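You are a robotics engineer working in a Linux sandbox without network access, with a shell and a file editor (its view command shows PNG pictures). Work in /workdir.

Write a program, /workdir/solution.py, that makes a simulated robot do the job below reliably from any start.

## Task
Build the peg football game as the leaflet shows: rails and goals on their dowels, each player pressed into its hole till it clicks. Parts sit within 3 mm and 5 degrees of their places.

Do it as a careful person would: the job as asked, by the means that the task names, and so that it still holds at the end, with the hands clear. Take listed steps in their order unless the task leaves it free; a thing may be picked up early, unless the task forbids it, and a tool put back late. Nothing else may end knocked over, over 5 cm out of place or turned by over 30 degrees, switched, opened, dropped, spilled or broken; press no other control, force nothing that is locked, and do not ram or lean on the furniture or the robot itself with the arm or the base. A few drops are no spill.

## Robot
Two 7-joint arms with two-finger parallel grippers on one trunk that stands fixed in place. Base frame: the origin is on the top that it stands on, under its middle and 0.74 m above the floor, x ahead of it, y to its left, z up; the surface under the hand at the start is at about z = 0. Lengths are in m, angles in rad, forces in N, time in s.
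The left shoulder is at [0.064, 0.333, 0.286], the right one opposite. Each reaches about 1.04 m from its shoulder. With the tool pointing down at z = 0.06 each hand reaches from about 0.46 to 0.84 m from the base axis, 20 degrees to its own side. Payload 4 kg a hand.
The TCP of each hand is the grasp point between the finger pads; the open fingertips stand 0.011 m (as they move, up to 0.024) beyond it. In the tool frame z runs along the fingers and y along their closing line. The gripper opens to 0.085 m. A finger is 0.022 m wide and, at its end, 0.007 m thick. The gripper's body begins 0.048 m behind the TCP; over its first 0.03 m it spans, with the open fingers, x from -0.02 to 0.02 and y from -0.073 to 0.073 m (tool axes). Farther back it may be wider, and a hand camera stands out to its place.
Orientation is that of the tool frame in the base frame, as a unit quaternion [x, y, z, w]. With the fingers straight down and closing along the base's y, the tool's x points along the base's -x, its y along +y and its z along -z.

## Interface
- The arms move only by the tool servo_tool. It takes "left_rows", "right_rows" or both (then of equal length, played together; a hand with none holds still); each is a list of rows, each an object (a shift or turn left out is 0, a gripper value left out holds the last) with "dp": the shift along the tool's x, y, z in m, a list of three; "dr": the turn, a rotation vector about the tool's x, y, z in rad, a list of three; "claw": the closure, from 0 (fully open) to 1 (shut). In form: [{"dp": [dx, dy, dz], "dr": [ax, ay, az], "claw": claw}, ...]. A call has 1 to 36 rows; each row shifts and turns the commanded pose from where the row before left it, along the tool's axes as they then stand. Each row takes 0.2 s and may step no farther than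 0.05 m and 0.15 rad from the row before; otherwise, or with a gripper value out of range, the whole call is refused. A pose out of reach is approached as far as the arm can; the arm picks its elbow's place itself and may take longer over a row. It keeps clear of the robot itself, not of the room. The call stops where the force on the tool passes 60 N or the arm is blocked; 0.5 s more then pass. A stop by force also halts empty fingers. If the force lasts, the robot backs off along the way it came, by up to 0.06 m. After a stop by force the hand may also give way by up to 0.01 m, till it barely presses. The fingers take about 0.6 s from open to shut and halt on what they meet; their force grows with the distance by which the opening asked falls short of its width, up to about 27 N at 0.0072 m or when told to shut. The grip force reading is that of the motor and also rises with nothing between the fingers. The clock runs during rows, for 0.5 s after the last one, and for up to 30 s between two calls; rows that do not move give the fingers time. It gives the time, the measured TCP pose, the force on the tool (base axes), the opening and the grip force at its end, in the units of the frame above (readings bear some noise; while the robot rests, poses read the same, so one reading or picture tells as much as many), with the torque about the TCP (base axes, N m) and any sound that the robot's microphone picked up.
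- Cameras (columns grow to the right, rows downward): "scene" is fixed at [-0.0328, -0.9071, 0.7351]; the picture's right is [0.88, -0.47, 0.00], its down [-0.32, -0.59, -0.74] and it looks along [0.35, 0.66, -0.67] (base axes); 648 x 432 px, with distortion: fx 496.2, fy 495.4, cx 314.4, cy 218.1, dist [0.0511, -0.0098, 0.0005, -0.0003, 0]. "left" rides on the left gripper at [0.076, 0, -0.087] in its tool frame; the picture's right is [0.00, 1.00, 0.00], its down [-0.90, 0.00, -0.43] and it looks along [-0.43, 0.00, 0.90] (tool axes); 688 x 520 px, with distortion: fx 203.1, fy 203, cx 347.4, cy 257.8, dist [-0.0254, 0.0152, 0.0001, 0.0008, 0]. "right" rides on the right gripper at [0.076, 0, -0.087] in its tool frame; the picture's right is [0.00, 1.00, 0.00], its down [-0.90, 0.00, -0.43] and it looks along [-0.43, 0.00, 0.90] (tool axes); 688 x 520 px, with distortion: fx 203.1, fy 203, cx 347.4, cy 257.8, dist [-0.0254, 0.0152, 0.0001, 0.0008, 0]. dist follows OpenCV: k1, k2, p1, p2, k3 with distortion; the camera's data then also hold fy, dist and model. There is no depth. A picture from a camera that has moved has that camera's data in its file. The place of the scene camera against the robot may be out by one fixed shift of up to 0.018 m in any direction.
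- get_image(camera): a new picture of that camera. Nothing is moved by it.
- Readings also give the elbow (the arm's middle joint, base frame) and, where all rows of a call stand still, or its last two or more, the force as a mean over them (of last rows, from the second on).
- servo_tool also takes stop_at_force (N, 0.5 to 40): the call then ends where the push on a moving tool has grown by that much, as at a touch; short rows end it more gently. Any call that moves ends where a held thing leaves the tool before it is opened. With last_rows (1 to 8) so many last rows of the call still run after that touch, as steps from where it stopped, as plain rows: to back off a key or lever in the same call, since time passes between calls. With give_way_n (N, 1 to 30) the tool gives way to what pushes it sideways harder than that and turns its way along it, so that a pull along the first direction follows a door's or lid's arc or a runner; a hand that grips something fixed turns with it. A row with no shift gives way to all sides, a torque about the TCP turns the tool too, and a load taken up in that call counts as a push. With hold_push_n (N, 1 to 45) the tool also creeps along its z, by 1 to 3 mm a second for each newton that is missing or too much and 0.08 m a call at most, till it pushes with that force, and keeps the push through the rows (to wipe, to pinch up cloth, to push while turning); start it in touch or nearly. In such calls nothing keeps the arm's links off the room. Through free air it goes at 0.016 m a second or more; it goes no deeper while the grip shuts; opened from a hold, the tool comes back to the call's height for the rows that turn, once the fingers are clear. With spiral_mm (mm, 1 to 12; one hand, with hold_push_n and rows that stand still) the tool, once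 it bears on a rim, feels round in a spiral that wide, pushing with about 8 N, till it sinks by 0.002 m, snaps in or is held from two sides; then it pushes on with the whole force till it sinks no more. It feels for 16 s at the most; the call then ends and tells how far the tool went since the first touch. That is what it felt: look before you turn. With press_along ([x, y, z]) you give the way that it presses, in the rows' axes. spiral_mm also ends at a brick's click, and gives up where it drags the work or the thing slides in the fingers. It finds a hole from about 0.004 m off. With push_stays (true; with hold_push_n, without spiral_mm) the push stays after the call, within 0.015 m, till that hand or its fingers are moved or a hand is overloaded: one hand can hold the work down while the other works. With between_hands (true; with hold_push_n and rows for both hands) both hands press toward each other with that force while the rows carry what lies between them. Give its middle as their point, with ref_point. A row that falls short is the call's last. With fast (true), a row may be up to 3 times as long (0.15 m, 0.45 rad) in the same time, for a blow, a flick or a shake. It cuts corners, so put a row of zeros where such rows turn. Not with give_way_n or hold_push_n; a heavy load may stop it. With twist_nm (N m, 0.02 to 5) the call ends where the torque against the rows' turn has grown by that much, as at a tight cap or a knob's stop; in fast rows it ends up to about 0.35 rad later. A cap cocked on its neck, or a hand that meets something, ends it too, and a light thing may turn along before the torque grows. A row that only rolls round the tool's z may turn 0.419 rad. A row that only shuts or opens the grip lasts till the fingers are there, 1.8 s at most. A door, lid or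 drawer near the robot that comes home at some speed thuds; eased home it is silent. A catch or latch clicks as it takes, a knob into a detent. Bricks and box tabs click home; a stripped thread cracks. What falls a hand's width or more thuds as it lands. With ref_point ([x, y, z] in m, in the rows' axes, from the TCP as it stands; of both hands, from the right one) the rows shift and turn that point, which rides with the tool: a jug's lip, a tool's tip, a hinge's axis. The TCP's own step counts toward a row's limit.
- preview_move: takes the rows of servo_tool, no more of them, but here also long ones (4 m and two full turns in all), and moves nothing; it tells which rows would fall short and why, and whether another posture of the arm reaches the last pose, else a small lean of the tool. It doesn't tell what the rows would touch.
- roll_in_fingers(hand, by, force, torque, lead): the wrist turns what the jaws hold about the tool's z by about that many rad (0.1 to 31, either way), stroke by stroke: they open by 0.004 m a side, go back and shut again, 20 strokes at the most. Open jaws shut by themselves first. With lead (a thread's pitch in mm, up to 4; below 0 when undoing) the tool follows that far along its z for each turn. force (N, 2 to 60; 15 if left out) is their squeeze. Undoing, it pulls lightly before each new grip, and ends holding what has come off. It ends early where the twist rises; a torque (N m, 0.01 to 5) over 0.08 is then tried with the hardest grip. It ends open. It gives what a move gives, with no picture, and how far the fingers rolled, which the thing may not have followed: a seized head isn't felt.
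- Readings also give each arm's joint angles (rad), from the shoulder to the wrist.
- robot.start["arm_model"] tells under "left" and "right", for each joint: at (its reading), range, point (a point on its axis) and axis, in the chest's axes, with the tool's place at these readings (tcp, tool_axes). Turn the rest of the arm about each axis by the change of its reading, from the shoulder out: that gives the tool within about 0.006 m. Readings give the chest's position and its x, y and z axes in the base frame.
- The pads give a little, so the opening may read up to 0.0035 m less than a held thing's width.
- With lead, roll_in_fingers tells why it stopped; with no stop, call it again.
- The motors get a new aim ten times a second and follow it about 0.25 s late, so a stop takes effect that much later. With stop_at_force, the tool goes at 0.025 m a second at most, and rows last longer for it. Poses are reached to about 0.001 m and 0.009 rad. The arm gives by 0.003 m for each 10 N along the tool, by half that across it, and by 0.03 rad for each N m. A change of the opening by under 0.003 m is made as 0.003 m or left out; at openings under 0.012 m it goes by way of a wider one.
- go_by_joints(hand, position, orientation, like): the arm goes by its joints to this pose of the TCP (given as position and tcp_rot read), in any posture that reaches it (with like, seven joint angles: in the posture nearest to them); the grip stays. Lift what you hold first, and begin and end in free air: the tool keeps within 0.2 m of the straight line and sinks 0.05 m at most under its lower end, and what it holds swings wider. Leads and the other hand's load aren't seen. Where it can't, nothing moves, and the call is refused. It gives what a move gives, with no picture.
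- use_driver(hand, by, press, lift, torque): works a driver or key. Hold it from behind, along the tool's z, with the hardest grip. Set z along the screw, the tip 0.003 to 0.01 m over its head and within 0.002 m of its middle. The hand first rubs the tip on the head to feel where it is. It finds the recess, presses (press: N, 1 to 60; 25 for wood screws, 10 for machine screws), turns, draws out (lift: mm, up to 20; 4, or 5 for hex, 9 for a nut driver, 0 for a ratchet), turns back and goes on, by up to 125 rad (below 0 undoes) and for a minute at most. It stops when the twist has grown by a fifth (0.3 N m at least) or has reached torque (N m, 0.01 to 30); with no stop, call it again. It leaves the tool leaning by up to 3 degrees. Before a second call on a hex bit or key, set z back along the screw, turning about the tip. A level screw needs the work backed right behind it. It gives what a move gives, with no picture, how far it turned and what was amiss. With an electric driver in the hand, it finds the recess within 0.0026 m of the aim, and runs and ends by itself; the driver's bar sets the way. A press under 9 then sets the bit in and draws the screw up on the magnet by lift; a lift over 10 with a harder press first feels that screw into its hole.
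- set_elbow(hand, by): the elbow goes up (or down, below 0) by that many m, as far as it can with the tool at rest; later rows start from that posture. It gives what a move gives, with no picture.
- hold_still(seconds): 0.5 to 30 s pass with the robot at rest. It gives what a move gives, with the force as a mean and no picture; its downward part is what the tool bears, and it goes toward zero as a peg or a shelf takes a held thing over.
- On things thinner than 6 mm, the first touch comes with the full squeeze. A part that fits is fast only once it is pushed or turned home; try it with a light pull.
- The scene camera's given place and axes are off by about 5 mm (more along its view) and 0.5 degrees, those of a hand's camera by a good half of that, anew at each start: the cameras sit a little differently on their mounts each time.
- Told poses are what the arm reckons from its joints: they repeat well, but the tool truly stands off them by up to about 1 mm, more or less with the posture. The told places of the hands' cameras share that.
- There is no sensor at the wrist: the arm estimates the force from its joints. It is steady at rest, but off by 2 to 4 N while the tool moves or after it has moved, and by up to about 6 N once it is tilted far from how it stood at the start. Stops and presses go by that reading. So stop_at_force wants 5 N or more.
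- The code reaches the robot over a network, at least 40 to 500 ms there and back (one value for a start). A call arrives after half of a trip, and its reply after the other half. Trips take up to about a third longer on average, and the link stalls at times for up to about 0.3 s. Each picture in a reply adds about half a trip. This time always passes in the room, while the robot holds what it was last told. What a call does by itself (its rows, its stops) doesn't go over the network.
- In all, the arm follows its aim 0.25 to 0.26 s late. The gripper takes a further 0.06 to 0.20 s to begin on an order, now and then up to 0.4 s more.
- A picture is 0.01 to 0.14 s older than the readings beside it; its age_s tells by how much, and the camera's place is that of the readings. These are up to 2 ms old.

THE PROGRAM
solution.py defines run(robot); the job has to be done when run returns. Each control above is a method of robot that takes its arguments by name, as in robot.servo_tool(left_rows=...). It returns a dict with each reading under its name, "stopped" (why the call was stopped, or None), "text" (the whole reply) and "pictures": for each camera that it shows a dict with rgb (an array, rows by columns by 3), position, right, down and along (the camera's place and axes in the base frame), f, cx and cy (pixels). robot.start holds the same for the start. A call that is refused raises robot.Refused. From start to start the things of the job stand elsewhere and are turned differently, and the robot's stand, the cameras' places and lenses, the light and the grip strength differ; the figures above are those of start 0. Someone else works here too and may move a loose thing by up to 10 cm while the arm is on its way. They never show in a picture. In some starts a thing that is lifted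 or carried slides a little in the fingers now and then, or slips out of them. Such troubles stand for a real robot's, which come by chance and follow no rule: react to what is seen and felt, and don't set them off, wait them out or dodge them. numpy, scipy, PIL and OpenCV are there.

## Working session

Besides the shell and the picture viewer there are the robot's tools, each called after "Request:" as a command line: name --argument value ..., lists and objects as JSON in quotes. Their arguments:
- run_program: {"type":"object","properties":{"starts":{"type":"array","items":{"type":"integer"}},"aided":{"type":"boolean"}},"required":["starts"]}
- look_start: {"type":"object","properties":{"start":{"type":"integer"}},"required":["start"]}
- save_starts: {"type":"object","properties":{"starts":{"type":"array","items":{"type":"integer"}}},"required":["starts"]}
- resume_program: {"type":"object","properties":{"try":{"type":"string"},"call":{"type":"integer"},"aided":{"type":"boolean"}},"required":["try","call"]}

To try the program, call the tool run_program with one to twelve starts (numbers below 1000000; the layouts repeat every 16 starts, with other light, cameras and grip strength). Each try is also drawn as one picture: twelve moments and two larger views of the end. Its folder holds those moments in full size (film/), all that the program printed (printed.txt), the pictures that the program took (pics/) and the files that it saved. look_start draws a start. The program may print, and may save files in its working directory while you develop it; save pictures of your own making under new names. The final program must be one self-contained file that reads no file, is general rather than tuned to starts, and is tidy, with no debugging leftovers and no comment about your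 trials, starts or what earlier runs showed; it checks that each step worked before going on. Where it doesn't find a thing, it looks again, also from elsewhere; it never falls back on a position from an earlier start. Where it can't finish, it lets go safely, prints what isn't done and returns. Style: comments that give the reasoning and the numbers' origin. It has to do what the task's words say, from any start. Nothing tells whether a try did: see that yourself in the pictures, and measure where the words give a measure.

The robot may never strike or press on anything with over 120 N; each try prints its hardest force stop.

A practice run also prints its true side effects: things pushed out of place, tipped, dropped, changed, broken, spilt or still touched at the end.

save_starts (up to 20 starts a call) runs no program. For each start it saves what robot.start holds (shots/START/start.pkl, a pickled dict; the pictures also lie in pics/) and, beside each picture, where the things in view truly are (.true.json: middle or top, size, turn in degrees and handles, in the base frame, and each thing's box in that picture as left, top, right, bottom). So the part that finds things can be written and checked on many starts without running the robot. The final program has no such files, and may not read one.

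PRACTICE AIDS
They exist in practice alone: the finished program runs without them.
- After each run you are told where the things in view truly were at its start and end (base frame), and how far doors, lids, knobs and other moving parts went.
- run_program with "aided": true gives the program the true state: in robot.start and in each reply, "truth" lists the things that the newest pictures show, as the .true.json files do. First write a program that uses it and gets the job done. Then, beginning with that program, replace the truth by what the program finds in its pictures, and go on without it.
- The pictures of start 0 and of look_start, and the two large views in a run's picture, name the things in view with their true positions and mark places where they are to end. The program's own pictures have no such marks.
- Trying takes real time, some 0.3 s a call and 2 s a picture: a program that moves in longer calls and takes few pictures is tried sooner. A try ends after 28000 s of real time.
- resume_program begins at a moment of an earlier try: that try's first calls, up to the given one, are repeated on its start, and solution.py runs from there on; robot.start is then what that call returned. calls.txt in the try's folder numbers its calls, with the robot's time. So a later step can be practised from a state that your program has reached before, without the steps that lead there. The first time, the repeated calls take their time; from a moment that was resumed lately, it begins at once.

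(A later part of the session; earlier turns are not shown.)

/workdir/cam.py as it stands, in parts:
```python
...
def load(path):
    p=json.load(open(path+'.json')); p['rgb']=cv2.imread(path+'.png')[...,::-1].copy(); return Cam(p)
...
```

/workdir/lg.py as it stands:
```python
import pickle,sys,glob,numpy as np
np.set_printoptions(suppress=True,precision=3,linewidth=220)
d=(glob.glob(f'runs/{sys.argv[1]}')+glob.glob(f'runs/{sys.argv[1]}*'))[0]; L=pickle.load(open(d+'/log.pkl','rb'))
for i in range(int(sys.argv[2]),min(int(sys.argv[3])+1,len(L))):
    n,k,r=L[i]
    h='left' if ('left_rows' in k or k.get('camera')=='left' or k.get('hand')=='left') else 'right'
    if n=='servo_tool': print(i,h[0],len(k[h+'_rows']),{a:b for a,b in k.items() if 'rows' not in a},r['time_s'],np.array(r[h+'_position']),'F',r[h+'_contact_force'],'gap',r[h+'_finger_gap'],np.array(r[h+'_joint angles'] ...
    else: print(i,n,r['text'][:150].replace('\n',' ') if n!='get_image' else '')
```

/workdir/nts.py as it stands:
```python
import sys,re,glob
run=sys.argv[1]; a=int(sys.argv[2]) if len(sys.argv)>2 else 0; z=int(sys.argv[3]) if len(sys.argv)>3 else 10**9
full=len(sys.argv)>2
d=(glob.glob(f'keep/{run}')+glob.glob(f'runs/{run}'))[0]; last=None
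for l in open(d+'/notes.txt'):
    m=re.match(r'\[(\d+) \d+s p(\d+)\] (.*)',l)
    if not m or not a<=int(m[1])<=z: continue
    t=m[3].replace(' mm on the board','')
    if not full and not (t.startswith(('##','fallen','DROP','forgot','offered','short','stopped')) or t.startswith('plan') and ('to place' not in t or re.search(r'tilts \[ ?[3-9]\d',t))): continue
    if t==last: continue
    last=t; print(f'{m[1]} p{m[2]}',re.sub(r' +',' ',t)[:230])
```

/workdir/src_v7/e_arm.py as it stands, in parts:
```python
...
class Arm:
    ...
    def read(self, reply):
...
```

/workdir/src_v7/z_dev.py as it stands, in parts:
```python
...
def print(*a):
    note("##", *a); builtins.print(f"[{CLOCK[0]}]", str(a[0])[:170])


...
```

```bash
cd /workdir && python3 nts.py 024_start101 395 440 | cut -c1-200; python3 lg.py 024_start101 408 420 2000 | cut -c1-200;  python3 - <<'E'
import pickle
L=pickle.load(open('keep/024_start101/log.pkl','rb'))
for i in (414,415): print(L[i][2]['text'][-700:]); print()
E
python3 nts.py 024_start107 470 545 | cut -c1-200
```

```text
396 p80 plan the goal at (137.5, 0) right 2.35 [ 435.19 -497.39 5.52] grip ((0, 0, 30), 64, True) 0.08 tilts [15. 15.] headings [179. 4.] to place
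400 p81 confirm [ 1.03 -0.13 -0. ] 0.87 139
402 p82 confirm [-0.85 0.54 -0. ] 0.99 140
406 p83 both [0.03 0.17 0.12] 0.87 0.93 138 [ 436.41 -496.93 4.5 ] [-0.18 0.13 0. ]
408 p83 gripped 64.0 [-3.3 -1.9 0.2] [ 7.77 -0.2 33.22]
411 p84 in hand [ 2.5 0.26 -4.78] [ 0.04 -7.92 -0.01] 0.8 106 64.0 
413 p85 in hand [-0. -0.17 0.07] [ 0.01 -0.58 0.02] 0.85 106 64.0 
414 p85 stopped the pose is out of reach None time_s: 496.3
414 p85 ## the goal at (137.5, 0): the right hand was stopped: the pose is out of reach
415 p85 stopped the pose is out of reach None time_s: 497.4
418 p86 in hand [ 0.57 -0.06 0.12] [-0.06 -0.09 0.06] 0.74 106 64.0 
420 p86 set down [-1.12 -1.23 2.12] [-1.2 0.8 1.5]
424 p86 plan the goal at (137.5, 0) right 5.25 [ 436.23 -496.81 4.5 ] grip ((0, 0, 30), 64, True) 0.08 tilts [15. 15.] headings [179. 4.] to place
427 p87 confirm [-3.25 -1.17 -0. ] 0.75 138
429 p88 confirm [-0.88 0.37 0. ] 0.98 139
431 p89 both [-0. 0.02 0.28] 0.82 0.93 136 [ 432.77 -497.68 4.22] [-0.26 0.15 0. ]
432 p89 gripped 64.0 [-1.8 -0.3 0.4] [ 8.71 0.57 32.12]
435 p90 in hand [0.43 0.27 0.17] [-0. 0.42 0.01] 0.88 93 64.0 
437 p91 in hand [-0.52 -0.13 0.01] [-0.02 0.82 0.02] 0.96 93 64.0 
440 p91 stage 1 [-0.37 -0.24 -0.25] [-2.1 0.4 4.2] False [0.02, -0.38, 0.16]
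408 r 1 {} 481.4 [ 0.435 -0.497  0.039] F [-3.3, -1.9, 0.2] gap 0.064 [-0.298  0.604  0.298  2.224 -1.257  0.316 -1.415]   time_s: 481.4
left_position: [0.3407, 0.5228, 0.2554]
left_tcp_rot: [0.956, 0.295, -0.001, 0.0]
left_contact_force: [-3.4, -3.7, 2.8]
left_mean force: [-3.4, -3.6, 2.7]
left_ft_torque: [0.63, -0.58, -0.01]
left_finger_gap: 0.0852
left_grasp_force: 0.0
left_joint angles: [0.417, 0.26, 1.267, 1.913, -0.271, 1.166, 0.351]
left_elbow: [0.169, 0.2929, 0.691]
right_position: [0.4351, -0.4967, 0.0386]
right_tcp_rot: [0.004, 0.991, 0.001, 0.131]
right_contact_force: [-3.3, -1.9, 0.2]
right_mean force: [-3.3, -1.85, 0.18]
right_ft_torque: [0.39, -0.48, 0.06]
right_finger_gap: 0.064
right_grasp_force: 26.1
right_joint angles: [-0.298, 0.604, 0.298, 2.224, -1.257, 0.316, -1.415]
right_elbow: [0.2881, -0.406, 0.6309]
right joints allow a turn about the tool's z of: [1.745, -6.283]
chest position: [0.0001, -0.0002, 0.2859]
chest axes: [[1.0, 0.0, 0.0], [0.0, 1.0, 0.0], [0.0, 0.0, 1.0]]
409 r 4 {} 482.8 [ 0.435 -0.496  0.055] F [-1.4, -1.0, -2.8] gap 0.064 [-0.241  0.564  0.375  2.217 -1.147  0.365 -1.529]   time_s: 482.8
left_position: [0.3407, 0.5228, 0.2554]
left_tcp_rot: [0.956, 0.295, -0.001, 0.0]
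left_contact_force: [-3.4, -3.5, 2.8]
left_ft_torque: [0.61, -0.57, -0.01]
left_finger_gap: 0.0852
left_grasp_force: 0.0
left_joint angles: [0.417, 0.26, 1.269, 1.913, -0.271, 1.166, 0.351]
left_elbow: [0.168, 0.293, 0.6911]
right_position: [0.435, -0.4965, 0.0551]
right_tcp_rot: [0.004, 0.991, 0.0, 0.131]
right_contact_force: [-1.4, -1.0, -2.8]
right_ft_torque: [0.26, -0.34, 0.05]
right_finger_gap: 0.064
right_grasp_force: 25.7
right_joint angles: [-0.241, 0.564, 0.375, 2.217, -1.147, 0.365, -1.529]
right_elbow: [0.279, -0.3901, 0.64]
right joints allow a turn about the tool's z of: [1.745, -6.283]
chest position: [0.0001, -0.0002, 0.2859]
chest axes: [[1.0, 0.0, 0.0], [0.0, 1.0, 0.0], [0.0, 0.0, 1.0]]
410 r 27 {} 488.8 [ 0.157 -0.169  0.125] F [1.2, 0.3, 1.0] gap 0.064 [ 0.609  0.211 -0.164  2.416 -0.204  0.723 -0.548]   time_s: 488.8
left_position: [0.3407, 0.5228, 0.2553]
left_tcp_rot: [0.956, 0.295, -0.002, 0.001]
left_contact_force: [-3.4, -3.6, 2.8]
left_ft_torque: [0.61, -0.57, -0.02]
left_finger_gap: 0.0852
left_grasp_force: 0.1
left_joint angles: [0.417, 0.26, 1.267, 1.911, -0.271, 1.166, 0.351]
left_elbow: [0.1689, 0.2932, 0.6912]
right_position: [0.1569, -0.169, 0.1253]
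right_tcp_rot: [0.991, 0.029, -0.128, 0.003]
right_contact_force: [1.2, 0.3, 1.0]
right_ft_torque: [0.06, 0.12, 0.18]
right_finger_gap: 0.064
right_grasp_force: 25.5
right_joint angles: [0.609, 0.211, -0.164, 2.416, -0.204, 0.723, -0.548]
right_elbow: [0.135, -0.284, 0.697]
right joints allow a turn about the tool's z of: [2.793, -5.76]
chest position: [0.0001, -0.0002, 0.2859]
chest axes: [[1.0, 0.0, 0.0], [0.0, 1.0, 0.0], [0.0, 0.0, 1.0]]
411 get_image 
412 r 10 {'stop_at_force': 8} 495.3 [ 0.155 -0.169  0.076] F [-3.7, -0.6, 1.5] gap 0.064 [-0.024  0.937 -1.506  2.529  1.094  0.951 -2.258]   time_s: 495.3
left_position: [0.3407, 0.5228, 0.2554]
left_tcp_rot: [0.956, 0.295, -0.001, 0.0]
left_contact_force: [-3.3, -3.5, 2.8]
left_ft_torque: [0.6, -0.56, -0.01]
left_finger_gap: 0.0852
left_grasp_force: 0.0
left_joint angles: [0.417, 0.26, 1.267, 1.913, -0.271, 1.166, 0.351]
left_elbow: [0.1681, 0.293, 0.6912]
right_position: [0.1549, -0.1686, 0.0764]
right_tcp_rot: [0.997, 0.031, -0.064, 0.005]
right_contact_force: [-3.7, -0.6, 1.5]
right_ft_torque: [0.15, -0.38, 0.09]
right_finger_gap: 0.064
right_grasp_force: 25.6
right_joint angles: [-0.024, 0.937, -1.506, 2.529, 1.094, 0.951, -2.258]
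right_elbow: [0.395, -0.3491, 0.5402]
right joints allow a turn about the tool's z of: [0.0, 0.0]
chest position: [0.0001, -0.0002, 0.2859]
chest axes: [[1.0, 0.0, 0.0], [0.0, 1.0, 0.0], [0.0, 0.0, 1.0]]
413 get_image 
414 r 1 {} 496.3 [ 0.155 -0.169  0.076] F [-3.7, -0.6, 1.5] gap 0.064 [-0.024  0.937 -1.506  2.529  1.094  0.949 -2.258]   time_s: 496.3
left_position: [0.3407, 0.5228, 0.2553]
left_tcp_rot: [0.956, 0.295, -0.001, 0.0]
left_contact_force: [-3.5, -3.6, 2.8]
left_ft_torque: [0.61, -0.58, -0.01]
left_finger_gap: 0.0852
left_grasp_force: 0.0
left_joint angles: [0.417, 0.26, 1.267, 1.913, -0.271, 1.166, 0.351]
left_elbow: [0.1688, 0.293, 0.6911]
right_position: [0.155, -0.1686, 0.0765]
right_tcp_rot: [0.997, 0.03, -0.064, 0.005]
right_contact_force: [-3.7, -0.6, 1.5]
right_ft_torque: [0.13, -0.4, 0.07]
right_finger_gap: 0.064
right_grasp_force: 25.5
right_joint angles: [-0.024, 0.937, -1.506, 2.529, 1.094, 0.949, -2.258]
right_elbow: [0.395, -0.3491, 0.5402]
right hand out of reach, approached as far as the arm can: row 1 (row 1: joint 4 at its end (1 is at the shoulder); short by 0.004 m and 0.017 rad)
right joints allow a turn about the tool's z of: [1.571, -5.585]
chest position: [0.0001, -0.0002, 0.2859]
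chest axes: [[1.0, 0.0, 0.0], [0.0, 1.0, 0.0], [0.0, 0.0, 1.0]]
415 r 8 {'stop_at_force': 8} 497.4 [ 0.156 -0.174  0.084] F [-2.3, 1.5, 0.8] gap 0.064 [-0.068  0.887 -1.511  2.531  1.044  0.922 -2.189]   time_s: 497.4
left_position: [0.3407, 0.5228, 0.2553]
left_tcp_rot: [0.956, 0.295, -0.001, 0.0]
left_contact_force: [-3.4, -3.6, 2.7]
left_ft_torque: [0.62, -0.58, -0.01]
left_finger_gap: 0.0852
left_grasp_force: 0.0
left_joint angles: [0.417, 0.26, 1.267, 1.913, -0.271, 1.166, 0.351]
left_elbow: [0.1688, 0.293, 0.6911]
right_position: [0.1563, -0.1745, 0.0835]
right_tcp_rot: [0.997, 0.03, -0.064, 0.005]
right_contact_force: [-2.3, 1.5, 0.8]
right_ft_torque: [-0.12, -0.14, 0.08]
right_finger_gap: 0.064
right_grasp_force: 26.3
right_joint angles: [-0.068, 0.887, -1.511, 2.531, 1.044, 0.922, -2.189]
right_elbow: [0.3799, -0.3628, 0.557]
right hand out of reach, approached as far as the arm can: row 2 (row 2: joint 4 at its end (1 is at the shoulder); short by 0.01 m and 0.0 rad)
right joints allow a turn about the tool's z of: [1.745, -5.585]
chest position: [0.0001, -0.0002, 0.2859]
chest axes: [[1.0, 0.0, 0.0], [0.0, 1.0, 0.0], [0.0, 0.0, 1.0]]
416 r 4 {} 498.8 [ 0.156 -0.175  0.1  ] F [-1.9, 1.5, 1.6] gap 0.064 [-0.115  0.859 -1.587  2.508  0.956  0.956 -2.129]   time_s: 498.8
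left_position: [0.3407, 0.5228, 0.2553]
left_tcp_rot: [0.956, 0.295, -0.001, 0.0]
left_contact_force: [-3.4, -3.6, 2.7]
left_ft_torque: [0.6, -0.58, -0.01]
left_finger_gap: 0.0852
left_grasp_force: 0.1
left_joint angles: [0.417, 0.26, 1.267, 1.913, -0.271, 1.166, 0.351]
left_elbow: [0.1688, 0.293, 0.6911]
right_position: [0.1557, -0.1749, 0.1002]
right_tcp_rot: [0.997, 0.03, -0.064, 0.005]
right_contact_force: [-1.9, 1.5, 1.6]
right_ft_torque: [-0.15, -0.09, 0.11]
right_finger_gap: 0.064
right_grasp_force: 25.4
right_joint angles: [-0.115, 0.859, -1.587, 2.508, 0.956, 0.956, -2.129]
right_elbow: [0.3712, -0.3782, 0.5661]
right joints allow a turn about the tool's z of: [2.443, -4.189]
chest position: [0.0001, -0.0002, 0.2859]
chest axes: [[1.0, 0.0, 0.0], [0.0, 1.0, 0.0], [0.0, 0.0, 1.0]]
417 r 25 {} 504.4 [ 0.438 -0.498  0.126] F [-2.5, 1.5, -0.4] gap 0.064 [-0.77   0.466 -0.426  1.983  0.251  0.635 -2.953]   time_s: 504.4
left_position: [0.3407, 0.5228, 0.2554]
left_tcp_rot: [0.956, 0.295, -0.001, 0.0]
left_contact_force: [-3.6, -3.6, 2.7]
left_ft_torque: [0.62, -0.6, 0.0]
left_finger_gap: 0.0852
left_grasp_force: 0.0
left_joint angles: [0.417, 0.26, 1.267, 1.913, -0.269, 1.166, 0.351]
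left_elbow: [0.1679, 0.293, 0.691]
right_position: [0.4381, -0.4981, 0.126]
right_tcp_rot: [0.005, 0.998, -0.002, 0.057]
right_contact_force: [-2.5, 1.5, -0.4]
right_ft_torque: [-0.16, -0.32, 0.04]
right_finger_gap: 0.064
right_grasp_force: 25.7
right_joint angles: [-0.77, 0.466, -0.426, 1.983, 0.251, 0.635, -2.953]
right_elbow: [0.1899, -0.4641, 0.663]
right joints allow a turn about the tool's z of: [1.396, -6.283]
chest position: [0.0001, -0.0002, 0.2859]
chest axes: [[1.0, 0.0, 0.0], [0.0, 1.0, 0.0], [0.0, 0.0, 1.0]]
418 get_image 
419 r 20 {'stop_at_force': 6} 509.1 [ 0.437 -0.498  0.047] F [-0.8, 0.9, 0.1] gap 0.064 [-0.497  0.599 -0.056  2.068 -0.035  0.372 -2.667]   time_s: 509.1
left_position: [0.3407, 0.5228, 0.2554]
left_tcp_rot: [0.956, 0.295, -0.001, 0.0]
left_contact_force: [-3.5, -3.5, 2.6]
left_ft_torque: [0.6, -0.59, -0.01]
left_finger_gap: 0.0852
left_grasp_force: 0.0
left_joint angles: [0.417, 0.26, 1.267, 1.913, -0.271, 1.166, 0.351]
left_elbow: [0.1679, 0.293, 0.691]
right_position: [0.4366, -0.498, 0.0469]
right_tcp_rot: [0.004, 0.998, -0.003, 0.056]
right_contact_force: [-0.8, 0.9, 0.1]
right_ft_torque: [0.02, -0.16, -0.01]
right_finger_gap: 0.064
right_grasp_force: 25.9
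right_joint angles: [-0.497, 0.599, -0.056, 2.068, -0.035, 0.372, -2.667]
right_elbow: [0.266, -0.448, 0.634]
right joints allow a turn about the tool's z of: [1.396, -6.283]
chest position: [0.0001, -0.0002, 0.2859]
chest axes: [[1.0, 0.0, 0.0], [0.0, 1.0, 0.0], [0.0, 0.0, 1.0]]
420 r 7 {'stop_at_force': 5} 510.6 [ 0.437 -0.498  0.045] F [-1.2, 0.8, 1.5] gap 0.064 [-0.496  0.602 -0.054  2.068 -0.038  0.368 -2.663]  stopped in row 4 (right hand): the force on the tool changed 
left_position: [0.3407, 0.5228, 0.2554]
left_tcp_rot: [0.956, 0.295, -0.001, 0.0]
left_contact_force: [-3.5, -3.6, 2.6]
left_ft_torque: [0.62, -0.58, 0.0]
left_finger_gap: 0.0852
left_grasp_force: 0.1
left_joint angles: [0.417, 0.26, 1.267, 1.913, -0.271, 1.166, 0.351]
left_elbow: [0.1679, 0.293, 0.691]
right_position: [0.4368, -0.4981, 0.0454]
right_tcp_rot: [0.004, 0.998, -0.002, 0.056]
right_contact_force: [-1.2, 0.8, 1.5]
right_ft_torque: [0.07, -0.26, 0.01]
right_finger_gap: 0.064
right_grasp_force: 25.5
right_joint angles: [-0.496, 0.602, -0.054, 2.068, -0.038, 0.368, -2.663]
right_elbow: [0.267, -0.448, 0.6331]
right joints allow a turn about the tool's z of: [1.396, -6.283]
chest position: [0.0001, -0.0002, 0.2859]
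chest axes: [[1.0, 0.0, 0.0], [0.0, 1.0, 0.0], [0.0, 0.0, 1.0]]
stopped in row 4 (right hand): the force on the tool changed by as much as was asked; the commanded pose now lies on the row's line, as far along as the tool got
913, -0.271, 1.166, 0.351]
left_elbow: [0.1688, 0.293, 0.6911]
right_position: [0.155, -0.1686, 0.0765]
right_tcp_rot: [0.997, 0.03, -0.064, 0.005]
right_contact_force: [-3.7, -0.6, 1.5]
right_ft_torque: [0.13, -0.4, 0.07]
right_finger_gap: 0.064
right_grasp_force: 25.5
right_joint angles: [-0.024, 0.937, -1.506, 2.529, 1.094, 0.949, -2.258]
right_elbow: [0.395, -0.3491, 0.5402]
right hand out of reach, approached as far as the arm can: row 1 (row 1: joint 4 at its end (1 is at the shoulder); short by 0.004 m and 0.017 rad)
right joints allow a turn about the tool's z of: [1.571, -5.585]
chest position: [0.0001, -0.0002, 0.2859]
chest axes: [[1.0, 0.0, 0.0], [0.0, 1.0, 0.0], [0.0, 0.0, 1.0]]

.913, -0.271, 1.166, 0.351]
left_elbow: [0.1688, 0.293, 0.6911]
right_position: [0.1563, -0.1745, 0.0835]
right_tcp_rot: [0.997, 0.03, -0.064, 0.005]
right_contact_force: [-2.3, 1.5, 0.8]
right_ft_torque: [-0.12, -0.14, 0.08]
right_finger_gap: 0.064
right_grasp_force: 26.3
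right_joint angles: [-0.068, 0.887, -1.511, 2.531, 1.044, 0.922, -2.189]
right_elbow: [0.3799, -0.3628, 0.557]
right hand out of reach, approached as far as the arm can: row 2 (row 2: joint 4 at its end (1 is at the shoulder); short by 0.01 m and 0.0 rad)
right joints allow a turn about the tool's z of: [1.745, -5.585]
chest position: [0.0001, -0.0002, 0.2859]
chest axes: [[1.0, 0.0, 0.0], [0.0, 1.0, 0.0], [0.0, 0.0, 1.0]]

472 p92 pressed [-0.57 0.24 -0.33] [2.9 1.7 2.3] False
474 p92 plan the end rail at (158, 0) left 2.13 [296.82 339.06 4.94] grip ((-70, 0, 13), 14, True) 0.028 tilts [22. 22.] headings [ -0. -89.] to place
477 p93 confirm [ 0.03 -0.29 -0. ] 1.0 116
479 p94 confirm [-2.8 -6.12 0. ] 0.34 62
479 p94 ## the end rail at (158, 0): the end rail is not where it was
485 p96 found end rail [308.38 396.47 5.29] 178 0
485 p96 tray orange [ 220. -108.] [135. 59.] 35.0
485 p96 tray teal [297. 416.] [216. 322.] 90.0
486 p96 plan the end rail at (158, 0) left 2.84 [308.38 396.47 5.29] grip ((-70, 0, 13), 14, True) 0.02 tilts [15. 15.] headings [ -2. -89.] to place
489 p97 confirm [ 0.04 0.51 -0. ] 1.0 102
491 p98 confirm [ 0.97 -0.25 -0. ] 1.0 69
493 p99 both [-0.05 0.03 0.09] 0.99 0.99 68 [308.42 396.8 4.75] [ 0.07 0. -0. ]
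494 p99 gripped 14.0 [0.3 0.3 2.3] [70.35 -0.17 9.82]
497 p100 in hand [-0.02 0.02 -2.22] [0. 1.96 0.06] 0.94 53 14.0 
499 p101 in hand [-0.01 0.31 -1.98] [0. 1.92 0. ] 0.96 53 14.0 
501 p102 in hand [ 0.02 -0.28 0.66] [ 0. -0.17 0.1 ] 0.72 53 14.0 
506 p102 stage 1 [-0.01 -0.36 -0.48] [0. 1.7 3.5] False [-0.22, -0.13, 0.06]
509 p102 pressing pose left [285. 15.] 0.57
512 p102 pressed [ 0.37 -1.14 -0.23] [0.3 0.2 2.5] False
514 p102 pressing pose left [0. 0.] 0.21
517 p102 pressed [0.24 0.51 0.11] [-0.1 0.9 11.5] False
519 p102 plan the side rail at (0, -103) left 0.09 [290.57 439.93 5.15] grip ((0, 0, 13), 14, True) 0.028 tilts [8. 8.] headings [-0. 2.] to place
522 p103 confirm [6.35 0.22 0. ] 1.0 84
524 p104 confirm [ 0.24 -0.12 -0. ] 1.0 106
527 p105 both [-0.27 0.31 0.56] 1.0 1.0 67 [296.8 440.35 5.54] [ 0. 0.04 -0. ]
527 p105 ## the side rail at (0, -103): the side rail moved
533 p107 found side rail [296.78 440. 4.74] 0 0
533 p107 tray orange [217. 186.] [ 10. 114.] 90.0
533 p107 tray teal [298. 417.] [217. 321.] 89.6
534 p107 plan the side rail at (0, -103) left 0.09 [296.87 488.06 4.85] grip ((0, 0, 13), 14, True) 0.028 tilts [8. 8.] headings [-0. 2.] to place
537 p108 confirm [-0.84 -0.05 -0. ] 1.0 99
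539 p109 confirm [0.94 0.02 0. ] 0.97 104
543 p110 both [-0.48 -0.04 -0.12] 0.96 0.97 69 [296.76 487.99 5.37] [-0.01 -0.03 -0. ]
545 p110 gripped 14.0 [-1.6 1.5 0.5] [ 2.37 0.03 27.68]
```

```bash
cd /workdir && cat > x19.py <<'E'
import glob,re,collections,sys
S=collections.defaultdict(list)
for d in sorted(glob.glob('keep/01[89]*')+glob.glob('keep/02*')):
    try: L=open(d+'/notes.txt').read().splitlines()
    except: continue
    cur=None
    for l in L:
        l=re.sub(' +',' ',l).replace('[ ','[')
        m=re.search(r'^\[(\d+).*plan the (.*?) at (\(.*?\)) mm on the board (\w+) .*grip \(\((.*?)\).*tilts \[(.*?)\] headings \[(.*?)\] to (\w*)',l)
        if m:
            cur=dict(run=d[5:],call=m[1],part=m[2],at=m[3],hand=m[4],grip=m[5],tilt=m[6].split()[0],head=m[7],n=0,sp=0,ih=[],h=[])
            S[m[2].split()[-1] if 'player' in m[2] else m[2]].append(cur)
        elif cur and 'stage 1' in l: cur['n']+=1; cur['h'].append(re.search(r'stage 1 \[(.*?)\]',l)[1].split()[2])
        elif cur and 'after spiral' in l: cur['sp']+=1; cur['h'].append('S'+l.split('spiral')[1])
        elif cur and 'in hand' in l: cur['ih'].append(l.split('in hand')[1])
for k,v in S.items():
    v=[c for c in v if c['n']]
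    print(k,len(v),sorted(collections.Counter(c['n'] for c in v).items()),'spirals',sum(c['sp'] for c in v))
    for c in v:
        if c['n']>(1 if k!='side rail' else 2) and (k!='player' or c['sp']): print('   ',c['run'],c['call'],c['at'],c['hand'],c['grip'],c['tilt'],c['head'],c['h'])
print(collections.Counter((c['tilt'],c['n']>1) for c in S['goal'] if c['n']))
E
python3 x19.py
```

```text
player 539 [(1, 518), (2, 21)] spirals 0
goal 89 [(1, 84), (2, 5)] spirals 4
    018_start53 390 (137.5, 0) right 0, 0, 30 15. 179. 4. ['12.31', '0.18']
    018_start62 463 (137.5, 0) right 0, 0, 30 8. -180. 91. ['11.6', '12.69', 'S [0.62 -1.87 2.19]']
    018_start63 384 (137.5, 0) right 0, 0, 30 10. -180. 97. ['12.05', '10.', 'S [-1.06 2.94 -0.2 ]']
    019_start66 427 (-137.5, 0) left 0, 0, 30 22. -110. -90. ['9.79', '10.', 'S [2.68 3.54 -0.2 ]']
    024_start99 371 (137.5, 0) right 0, 0, 30 10. -180. 93. ['10.41', '13.', 'S [-0.07 -2.5 2.7 ]']
end rail 89 [(1, 86), (2, 3)] spirals 1
    018_start59 458 (-158, 0) left 62, 0, 13 0. -0. 91. ['10.85', '0.66']
    023_start85 603 (158, 0) left -62, 0, 13 8. -2. -87. ['9.46', '-0.1']
    024_start100 489 (158, 0) right -62, 0, 13 8. 0. 4. ['10.45', '9.19', 'S [-8.59 -1.71 -1.51]']
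side rail 91 [(1, 30), (2, 11), (3, 35), (4, 9), (5, 2), (6, 3), (8, 1)] spirals 19
    018_start52 474 (0, -103) right 0, 0, 13 15. 0. 93. ['14.97', '15.19', '0.31']
    018_start53 487 (0, -103) right 0, 0, 13 0. -2. 4. ['14.07', '14.67', '10.18', '10.7', 'S [1.04 0.05 -0.2 ]']
    018_start54 473 (0, -103) right 0, 0, 13 15. 4. 92. ['14.48', '9.82', '9.75', 'S [0.29 -0.76 -0.15]']
    018_start54 522 (0, 103) right 0, 0, 13 8. 4. 92. ['14.63', '14.56', '9.67', '9.99', 'S [-0.32 0.98 -0.51]']
    018_start55 530 (0, -103) right 0, 0, 13 0. -0. 77. ['14.24', '14.47', '10.05', '10.28', 'S [0.12 1.11 -0.52]']
    018_start56 554 (0, 103) right 0, 0, 13 0. 1. 95. ['16.25', '16.33', '1.57']
    018_start57 532 (0, 103) right 0, 0, 13 8. 0. -8. ['13.85', '14.8', '10.08', '9.97', 'S [0.97 0.15 -0.63]']
    018_start58 502 (0, 103) left 0, 0, 13 8. -4. -3. ['15.05', '15.67', '0.77']
    018_start59 538 (0, -103) left 0, 0, 13 8. -0. 1. ['13.93', '14.19', '-0.5']
    018_start59 585 (0, 103) left 0, 0, 13 0. -0. 1. ['10.31', '11.58', '0.33']
    018_start62 569 (0, -103) right 0, 0, 13 15. -0. 91. ['13.79', '14.14', '9.27', '9.63', 'S [0.32 0.83 -0.67]']
    018_start62 627 (0, 103) right 0, 0, 13 0. -0. 91. ['13.9', '8.89', '-0.62']
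    019_start64 599 (0, -103) right 0, 0, 13 0. -0. 98. ['14.82', '15.34', '0.33']
    019_start64 646 (0, 103) right 0, 0, 13 22. -0. 98. ['19.78', '14.33', '-0.82']
    019_start65 719 (0, -103) right 0, 0, 13 15. -30. 83. ['12.19', '12.2', '7.84', '7.7', 'S [2.24 0.04 6.8 ]']
    019_start65 791 (0, -103) right -30, 0, 10 20. 143. 8. ['12.98', '12.58', '12.64', '12.59', '12.34', '12.51', 'S [0.77 1.83 11.71]', '12.03', 'S [0.84 2.87 11.13]', '11.', 'S [-1.08 1.06 10.5 ]']
    019_start65 960 (0, 103) right 70, 0, 13 30. -96. -97. ['19.12', '18.41', '11.75', '10.39', '10.4', 'S [0.43 2.25 -0.9 ]']
    019_start66 569 (0, -103) right 0, 0, 13 15. -2. 89. ['14.97', '12.08', '10.22', '4.98', 'S [0.96 3.89 -1.52]']
    019_start66 652 (0, 103) right 0, 0, 13 1. 5. 89. ['13.84', '14.35', '-0.46']
    019_start67 708 (0, 103) right 0, 0, 13 0. 2. 93. ['14.28', '13.5', '14.11', '13.01', '14.87', '15.08', 'S [0.12 2.36 -0.32]']
    019_start68 620 (0, -103) right 0, 0, 13 15. -0. 93. ['14.72', '14.76', '0.38']
    019_start69 567 (0, -103) right 0, 0, 13 0. -2. 4. ['16.18', '16.2', '1.39']
    019_start69 640 (0, 103) right 30, 0, 13 1. -2. 4. ['14.83', '15.87', '11.75', '14.68', '10.25', '9.96', 'S [3.01 -4.25 -0.84]']
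    019_start70 738 (0, 103) right 0, 0, 13 8. 4. 91. ['14.12', '15.85', '0.66']
    019_start71 682 (0, -103) right 0, 0, 13 0. -0. 77. ['14.38', '12.09', '0.4']
    019_start71 729 (0, 103) right 0, 0, 13 15. -0. 77. ['14.95', '15.28', '0.32']
    019_start72 715 (0, 103) right 0, 0, 13 0. 1. 95. ['15.61', '15.96', '1.03']
    019_start73 666 (0, 103) right 30, 0, 13 8. -0. -9. ['13.04', '3.49', '1.69']
    019_start74 717 (0, -103) left 0, 0, 13 0. -4. -3. ['15.36', '15.76', '2.65']
    023_start76 734 (0, -103) left 0, 0, 13 0. -1. -85. ['15.69', '15.85', '0.89']
    023_start76 780 (0, 103) left 0, 0, 13 0. -0. -85. ['14.69', '11.82', '0.37']
    023_start77 709 (0, -103) left 0, 0, 13 4. -0. -92. ['16.07', '15.9', '0.72']
    023_start77 771 (0, 103) left -30, 0, 13 9. 3. -92. ['13.11', '13.28', '-0.54']
    023_start78 809 (0, -103) left 0, 0, 13 0. -1. -89. ['16.06', '15.85', '0.62']
    023_start78 870 (0, 103) left -30, 0, 13 15. -2. -89. ['13.52', '13.19', '12.9', '16.32', '2.2']
    023_start79 767 (0, -103) left -30, 0, 13 0. 0. -83. ['15.07', '9.85', '9.59', 'S [-1.24 1.62 -1.11]']
    023_start79 809 (0, 103) left 0, 0, 13 0. -1. -83. ['14.63', '14.98', '4.82', '6.96', 'S [0.94 -0.85 -0.44]']
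    023_start81 751 (0, 103) left 0, 0, 13 0. -0. -97. ['13.49', '12.26', '14.04', '11.81', '10.22', '10.18', 'S [-0.85 -0.98 -0.92]']
    023_start83 629 (0, -103) right 0, 0, 13 22. 0. 93. ['14.69', '15.2', '0.31']
    023_start90 677 (0, 103) left 30, 0, 13 0. -4. -2. ['12.48', '10.87', '-0.71']
    023_start91 703 (0, 103) left 0, 0, 13 0. -0. 2. ['14.68', '4.45', '-0.15']
    024_start100 525 (0, -103) right 0, 0, 13 15. 0. 94. ['14.79', '15.44', '-0.16']
    024_start104 488 (0, -103) right 0, 0, 13 22. 1. 95. ['15.26', '14.73', '-0.16']
    024_start105 493 (0, -103) right 0, 0, 13 0. -0. -9. ['15.21', '15.23', '1.']
    024_start106 560 (0, 103) left 0, 0, 13 8. -4. -3. ['14.35', '14.65', '-0.44']
    024_start96 514 (0, 103) right 0, 0, 13 22. -0. 98. ['14.92', '5.23', '-0.63']
    024_start97 480 (0, -103) right 0, 0, 13 15. 0. 84. ['14.69', '14.82', '-0.09']
    024_start97 528 (0, 103) right 0, 0, 13 0. 0. 84. ['14.65', '15.7', '0.23']
    024_start98 483 (0, -103) right 0, 0, 13 15. -2. 91. ['14.26', '14.11', '9.28', '9.14', 'S [-0.41 0.97 -0.66]']
    024_start98 541 (0, 103) right 0, 0, 13 0. -2. 91. ['15.86', '16.13', '1.42']
Counter({('0.', False): 34, ('8.', False): 24, ('15.', False): 13, ('20.', False): 3, ('10.', True): 2, ('1.', False): 2, ('10.', False): 2, ('22.', False): 2, ('15.', True): 1, ('8.', True): 1, ('22.', True): 1, ('16.', False): 1, ('23.', False): 1, ('9.', False): 1, ('7.', False): 1})
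```

```bash
cd /workdir && for a in "018_start53 390 425" "018_start62 463 495" "018_start63 384 415" "019_start66 427 460"; do echo == $a; python3 nts.py $a | grep -v "confirm\|pressing" | cut -c1-170; done; python3 - <<'E'
import re,numpy as np
exec(open('x19.py').read().split("for k,v in S.items")[0])
for c in S['goal']:
    if c['n']:
        v=[list(map(float,re.findall(r'-?\d+\.?\d*',s)[:8])) for s in c['ih'][:2]]
        if max(max(abs(x[0]),abs(x[2]),abs(x[4])/2) for x in v)>1: print(c['run'],c['call'],c['tilt'],c['head'],c['n'],[[x[0],x[2],x[4],x[6],x[7]] for x in v])
E
```

```text
== 018_start53 390 425
390 p80 plan the goal at (137.5, 0) right 2.23 [ 436.47 -496.95 4.98] grip ((0, 0, 30), 64, True) 0.08 tilts [15. 15.] headings [179. 4.] to place
397 p83 both [-0.04 -0.01 -0.07] 0.9 0.97 139 [ 436.75 -497.28 4.25] [-0.06 0.05 0. ]
399 p83 gripped 63.9 [-1.9 0.3 2. ] [ 8.78 0.01 33.73]
402 p84 in hand [ 2.67 0.04 -6.08] [ 0.05 -7.22 -0.01] 0.8 115 63.9 
404 p85 in hand [1.48 0.15 0.1 ] [ 0.01 -0.47 -0.02] 0.73 108 63.9 
410 p85 stopped the pose is out of reach None time_s: 508.2
410 p85 stage 1 [ 0.6 1.07 12.31] [-2.7 0.5 2.1] False [-0.12, -0.41, 0.21]
412 p86 in hand [-2.24 -0.04 -0.09] [ 0.01 6.03 -0.03] 0.99 113 63.9 
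414 p86 stage 1 [0.17 0.52 0.18] [-1. 1.1 3.3] False [-0.13, -0.29, 0.19]
420 p86 pressed [-0. 0.2 -0.19] [-1.7 1.6 4.3] False
422 p86 plan the end rail at (-158, 0) right 3.21 [319.62 30.13 4.3 ] grip ((70, 0, 13), 14, True) 0.028 tilts [8. 8.] headings [-2. 94.] to place
== 018_start62 463 495
463 p82 plan the goal at (137.5, 0) right 0.38 [ 436.15 -511.88 4.56] grip ((0, 0, 30), 64, True) 0.08 tilts [8. 8.] headings [-180. 91.] to place
471 p85 both [ 0.08 0.42 -0.09] 0.77 0.95 129 [ 436.16 -510.34 5.05] [ 0.12 0.25 -0. ]
473 p85 gripped 63.9 [-2.8 -1.1 4.2] [ 4.26 0.49 32.68]
477 p86 in hand [0.85 0.73 0.05] [-0.12 -0.8 0.06] 0.95 93 63.9 
479 p87 in hand [2.15 0.79 0.09] [-0.09 -6.37 -0.07] 0.65 97 63.9 
485 p87 stage 1 [-0.47 0.2 11.6 ] [ 1.1 -0.5 4.2] False [0.07, 0.23, -0.13]
487 p88 in hand [-0.11 -0.53 1.32] [ 0.09 -0.65 0.01] 0.73 98 63.9 
490 p88 stage 1 [ 0.02 0.13 12.69] [-0.6 0.9 4.5] False [-0.19, -0.07, -0.02]
491 p88 spiral stopped in row 3 (right hand): it sank and bears again, or is held from two sides; the commanded pose is now the measured one None
491 p88 after spiral [ 0.62 -1.87 2.19]
492 p88 stage 2 [ 0.62 -1.87 2.19] [-1.1 -0.3 3.1] False
== 018_start63 384 415
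384 p81 plan the goal at (137.5, 0) right 0.89 [ 436.56 -511.28 4.63] grip ((0, 0, 30), 64, True) 0.08 tilts [10. 10.] headings [-180. 97.] to place
392 p84 both [-0.09 0.08 -0.3 ] 0.91 0.97 114 [ 436.22 -510.59 5.38] [ 0.01 -0. -0. ]
394 p84 gripped 64.10000000000001 [ 1.9 -1. 0.3] [-5.2 0.03 33.02]
398 p85 in hand [ 3.46 -0.13 -5.59] [ 0.01 -7.55 -0.02] 0.74 61 64.10000000000001 
400 p86 in hand [ 1.23 -0.01 -0.1 ] [-0.03 -1.46 0.06] 0.78 60 64.10000000000001 
403 p86 stage 1 [ 0.14 0.11 12.05] [1.3 0.8 1.2] False [-0.1, 0.16, -0.14]
405 p87 in hand [ 1.5 0.04 -1.93] [-0. -1.39 0.01] 0.85 60 64.10000000000001 
407 p87 stage 1 [-0.26 0.14 10. ] [1.3 1.6 1.2] False [-0.27, 0.18, -0.03]
408 p87 spiral stopped in row 3 (right hand): it sank and bears again, or is held from two sides; the commanded pose is now the measured one None
408 p87 after spiral [-1.06 2.94 -0.2 ]
414 p87 pressed [0.73 0.81 0.12] [1.4 0.7 2.5] False
== 019_start66 427 460
427 p95 plan the goal at (-137.5, 0) left 5.48 [ 301.2 -201.37 22.34] grip ((0, 0, 30), 64, True) 0.08 tilts [22. 22.] headings [-110. -90.] to place
432 p97 refit [ 301.21 -201.32 21.56] 0.2
435 p98 both [0.13 0.02 0.36] 0.84 0.9 142 [ 301.37 -201.2 21.87] [-0.03 -0.11 0. ]
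437 p98 gripped 63.9 [1.9 2.7 0.5] [11.82 -0.02 32.25]
440 p99 in hand [-0.22 0.36 0.43] [-0.05 0.05 0.01] 0.93 103 63.9 
442 p100 in hand [ 0.41 -0.24 0.33] [ 0.13 -0.27 -0.07] 0.94 102 63.9 
445 p100 stage 1 [0.38 0.44 9.79] [0.3 4.6 1.6] False [-0.35, 0.3, -0.33]
447 p101 in hand [-0.03 -0.11 -0.02] [-0.06 -0.88 0.03] 0.95 102 63.9 
453 p101 stage 1 [ 0.38 0.74 10. ] [ 0. 5.7 -0.8] False [-0.48, 0.22, -0.15]
454 p101 spiral None None
454 p101 after spiral [ 2.68 3.54 -0.2 ]
460 p101 pressed [-1.61 -1.6 -0.29] [1.5 3.2 1.6] False
018_start53 390 15. 179. 4. 2 [[2.67, -6.08, -7.22, 0.8, 115.0], [1.48, 0.1, -0.47, 0.73, 108.0]]
018_start55 407 20. -0. -103. 1 [[2.26, -1.55, -6.01, 0.71, 56.0], [-2.4, 0.11, 5.42, 0.93, 56.0]]
018_start56 400 0. -1. 95. 1 [[0.0, 0.01, 0.68, 0.92, 78.0], [-0.01, -3.74, -0.48, 0.96, 76.0]]
018_start58 376 8. -180. 177. 1 [[-0.03, -0.07, -2.55, 0.77, 97.0], [0.5, 0.1, 1.45, 0.81, 91.0]]
018_start59 404 0. -180. -179. 1 [[1.15, 2.15, -4.34, 0.75, 71.0], [-1.68, -1.65, 5.52, 0.96, 72.0]]
018_start60 361 0. -0. 94. 1 [[0.01, -5.26, 0.37, 0.91, 76.0], [-0.02, -0.07, 0.14, 0.98, 86.0]]
018_start62 463 8. -180. 91. 2 [[0.85, 0.05, -0.8, 0.95, 93.0], [2.15, 0.09, -6.37, 0.65, 97.0]]
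018_start63 384 10. -180. 97. 2 [[3.46, -5.59, -7.55, 0.74, 61.0], [1.23, -0.1, -1.46, 0.78, 60.0]]
019_start67 470 1. 7. 93. 1 [[-0.28, -2.63, 0.71, 0.82, 76.0], [0.17, -0.22, 0.99, 0.82, 90.0]]
019_start71 539 9. 4. 77. 1 [[-1.62, 0.1, 1.64, 0.92, 51.0], [0.74, 0.11, -0.33, 0.96, 54.0]]
019_start72 560 0. -180. 95. 1 [[0.08, -3.45, -0.15, 0.88, 74.0], [-0.11, -0.05, -0.14, 0.96, 74.0]]
023_start76 532 8. 180. -85. 1 [[0.43, -1.36, -0.08, 0.9, 94.0], [0.09, -0.22, -0.85, 0.9, 92.0]]
023_start81 497 0. -2. 83. 1 [[-1.09, 0.02, 1.4, 0.97, 62.0], [0.63, 0.12, -0.27, 0.97, 62.0]]
023_start83 451 10. 180. 93. 1 [[2.24, 2.05, -5.69, 0.83, 58.0], [-2.97, -1.7, 8.12, 0.8, 61.0]]
023_start90 474 0. 0. -2. 1 [[-1.13, 0.16, 1.08, 0.89, 61.0], [1.07, 0.01, -1.49, 0.93, 61.0]]
023_start91 440 0. -180. -179. 1 [[1.43, 0.02, -3.72, 0.56, 72.0], [0.27, 0.12, -0.47, 0.88, 72.0]]
024_start100 398 0. 0. 93. 1 [[0.25, 0.09, -0.25, 0.92, 63.0], [-1.18, 0.14, 1.68, 0.94, 62.0]]
024_start100 427 8. -180. 93. 1 [[0.2, -4.25, -0.57, 0.92, 100.0], [0.36, 0.03, -0.04, 0.93, 107.0]]
024_start101 371 8. 179. -176. 1 [[0.05, -3.54, -0.94, 0.98, 88.0], [0.13, -0.05, -0.25, 0.95, 88.0]]
024_start102 414 0. -2. 92. 1 [[-1.18, 0.17, 1.66, 0.9, 62.0], [1.06, -0.03, -0.85, 0.97, 63.0]]
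024_start103 339 20. -0. -103. 1 [[2.12, -0.02, -4.65, 0.78, 58.0], [-2.65, 0.07, 4.8, 0.9, 58.0]]
024_start103 366 0. -0. 77. 1 [[-0.13, 1.41, 0.56, 0.97, 64.0], [-0.2, -0.24, 0.7, 0.93, 84.0]]
024_start105 377 0. -0. -9. 1 [[-1.17, 1.94, 2.11, 0.86, 70.0], [0.95, -2.2, -2.94, 0.96, 70.0]]
024_start107 389 0. -180. -179. 1 [[0.5, -0.05, -2.31, 0.59, 79.0], [0.37, 0.1, -0.03, 0.9, 69.0]]
024_start98 386 15. 179. 91. 1 [[1.46, -2.52, -1.66, 0.95, 94.0], [0.21, -5.16, -0.71, 0.96, 111.0]]
024_start99 371 10. -180. 93. 2 [[1.14, 2.46, -3.7, 0.79, 61.0], [-1.89, -1.99, 5.85, 0.79, 63.0]]
```

```bash
cd /workdir && cat rp.py; cat exp.py | head -40; ls keep/024_start99
```

```text
import glob,pickle,json,sys,re
__DROPS__=__NUDGES__=[]
exec(''.join(open(f).read() for f in sorted(glob.glob('src/[a-z]_*.py'))))
print=builtins.print
note=lambda *a:None
NM={'short end rail':'end rail','long side rail':'side rail'}
class Run:
    def __init__(s,run):
        s.d=d=(glob.glob(f'keep/{run}')+glob.glob(f'runs/{run}')+glob.glob(f'keep/{run}*')+glob.glob(f'runs/{run}*'))[0]; s.L=L=pickle.load(open(d+'/log.pkl','rb'))
        s.F=[f for f in sorted(glob.glob(d+'/pics/*.png'),key=lambda f:int(f.split('/')[-1].split('_')[0])) if not f.split('/')[-1].startswith('000_')]
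        s.mounts=[(int(m[0]),pose(np.array(m[1].split(),float)*MM,np.radians(np.array(m[2].split(),float)))) for m in re.findall(r'\[(\d+) \d+s p\d+\] mount \[(.*?)\] \[(.*?)\]',open((glob.glob(d+'/notes.txt')+[d+'/printed.txt'])[0]).read())]
        s.P=[]; last=L[0][2]; s.mount={'left':np.eye(4),'right':np.eye(4)}
        for i,(n,k,r) in enumerate(L):
            if 'right_position' in r: last=r
            if n=='get_image': s.P.append((i,k['camera'],r,last))
            for c,M in s.mounts:
                if c==i: s.mount[s.P[-1][1]]=M
    def view(s,p):
        i,h,r,last=s.P[p-1]; pic=dict(r['pictures'][h]); pic['rgb']=cv2.imread(s.F[p-1])[...,::-1]
        if h=='scene': return View(pic)
        T=pose(last[h+'_position'],Rotation.from_quat(last[h+'_tcp_rot']).as_rotvec())
        return View(pic,s.mount[h],T,last[h+'_finger_gap'])
    def truth(s,p,kind=''):
        return [t for t in s.P[p-1][2].get('truth',[]) if kind in NM.get(t['name'],t['name'])]
def draw(view,shape,T,half=40,scale=5,reach=1.5,at=None,label=''):
    pts,al=shape.contour(apply(inv(T),view.eye),T[2,:3]); pts,al=apply(T,pts),al@T[:3,:3].T
    c=np.round(view.project(T[:3,3]+0.015*UP) if at is None else at).astype(int)
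    hx,hy=(half,half) if np.isscalar(half) else half
    im=cv2.getRectSubPix(view.rgb,(2*hx+1,2*hy+1),(float(c[0]),float(c[1]))); im=cv2.resize(np.clip(255*(im/255)**0.7,0,255).astype(np.uint8),None,fx=scale,fy=scale,interpolation=cv2.INTER_CUBIC)[...,::-1].copy()
    seen=view.sees(pts)
    if seen.any():
      good,uv,n=shape.measure(view,pts[seen],al[seen],reach); pr=view.project(pts[seen])
      for p,u,g in zip(pr,uv,good):
        ok=g and norm(p-u)<0.9
        cv2.circle(im,tuple(np.round((p-c+(hx,hy)+0.5)*scale-0.5).astype(int).tolist()),1,(0,255,0) if ok else (255,0,255),-1)
    cv2.putText(im,label,(4,16),0,0.5,(0,255,255),1)
    return im
def sheet(ims,name='v/a.png'):
    n=max(1,min(len(ims),1400//ims[0].shape[1])); ims=list(ims)
    while len(ims)%n: ims.append(ims[0]*0)
    cv2.imwrite(name,np.vstack([np.hstack(ims[k:k+n]) for k in range(0,len(ims),n)]))
"""python3 exp.py RUN file.py : solution.py = sources + experiment(b) with the arm model of that run"""
import sys,glob,pickle,subprocess
subprocess.run(['python3','build.py'])
d=(glob.glob(f'runs/{sys.argv[1]}')+glob.glob(f'runs/{sys.argv[1]}*'))[0]; L=pickle.load(open(d+'/log.pkl','rb'))
s=open('solution.py').read()+'\n'+open(sys.argv[2]).read()+f'''

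def run(robot):
    robot = Log(robot)
    robot.start = dict(robot.start, arm_model={L[0][2]['arm_model']!r})
    robot.start["chest position"] = {L[0][2]['chest position']!r}
    robot.start["pictures"] = {{c: robot._r.get_image(camera=c)["pictures"][c] for c in ("left", "right")}}
    robot.start.update({{k: v for k, v in robot._r.hold_still(seconds=0.5).items() if k != "pictures"}})
    try:
        experiment(Builder(robot))
    finally:
        robot.save()
'''
open('solution.py','w').write(s); compile(s,'s','exec')
calls.txt
film
film.png
log.pkl
notes.txt
pics
printed.txt
snaps.pkl
solution.py
```

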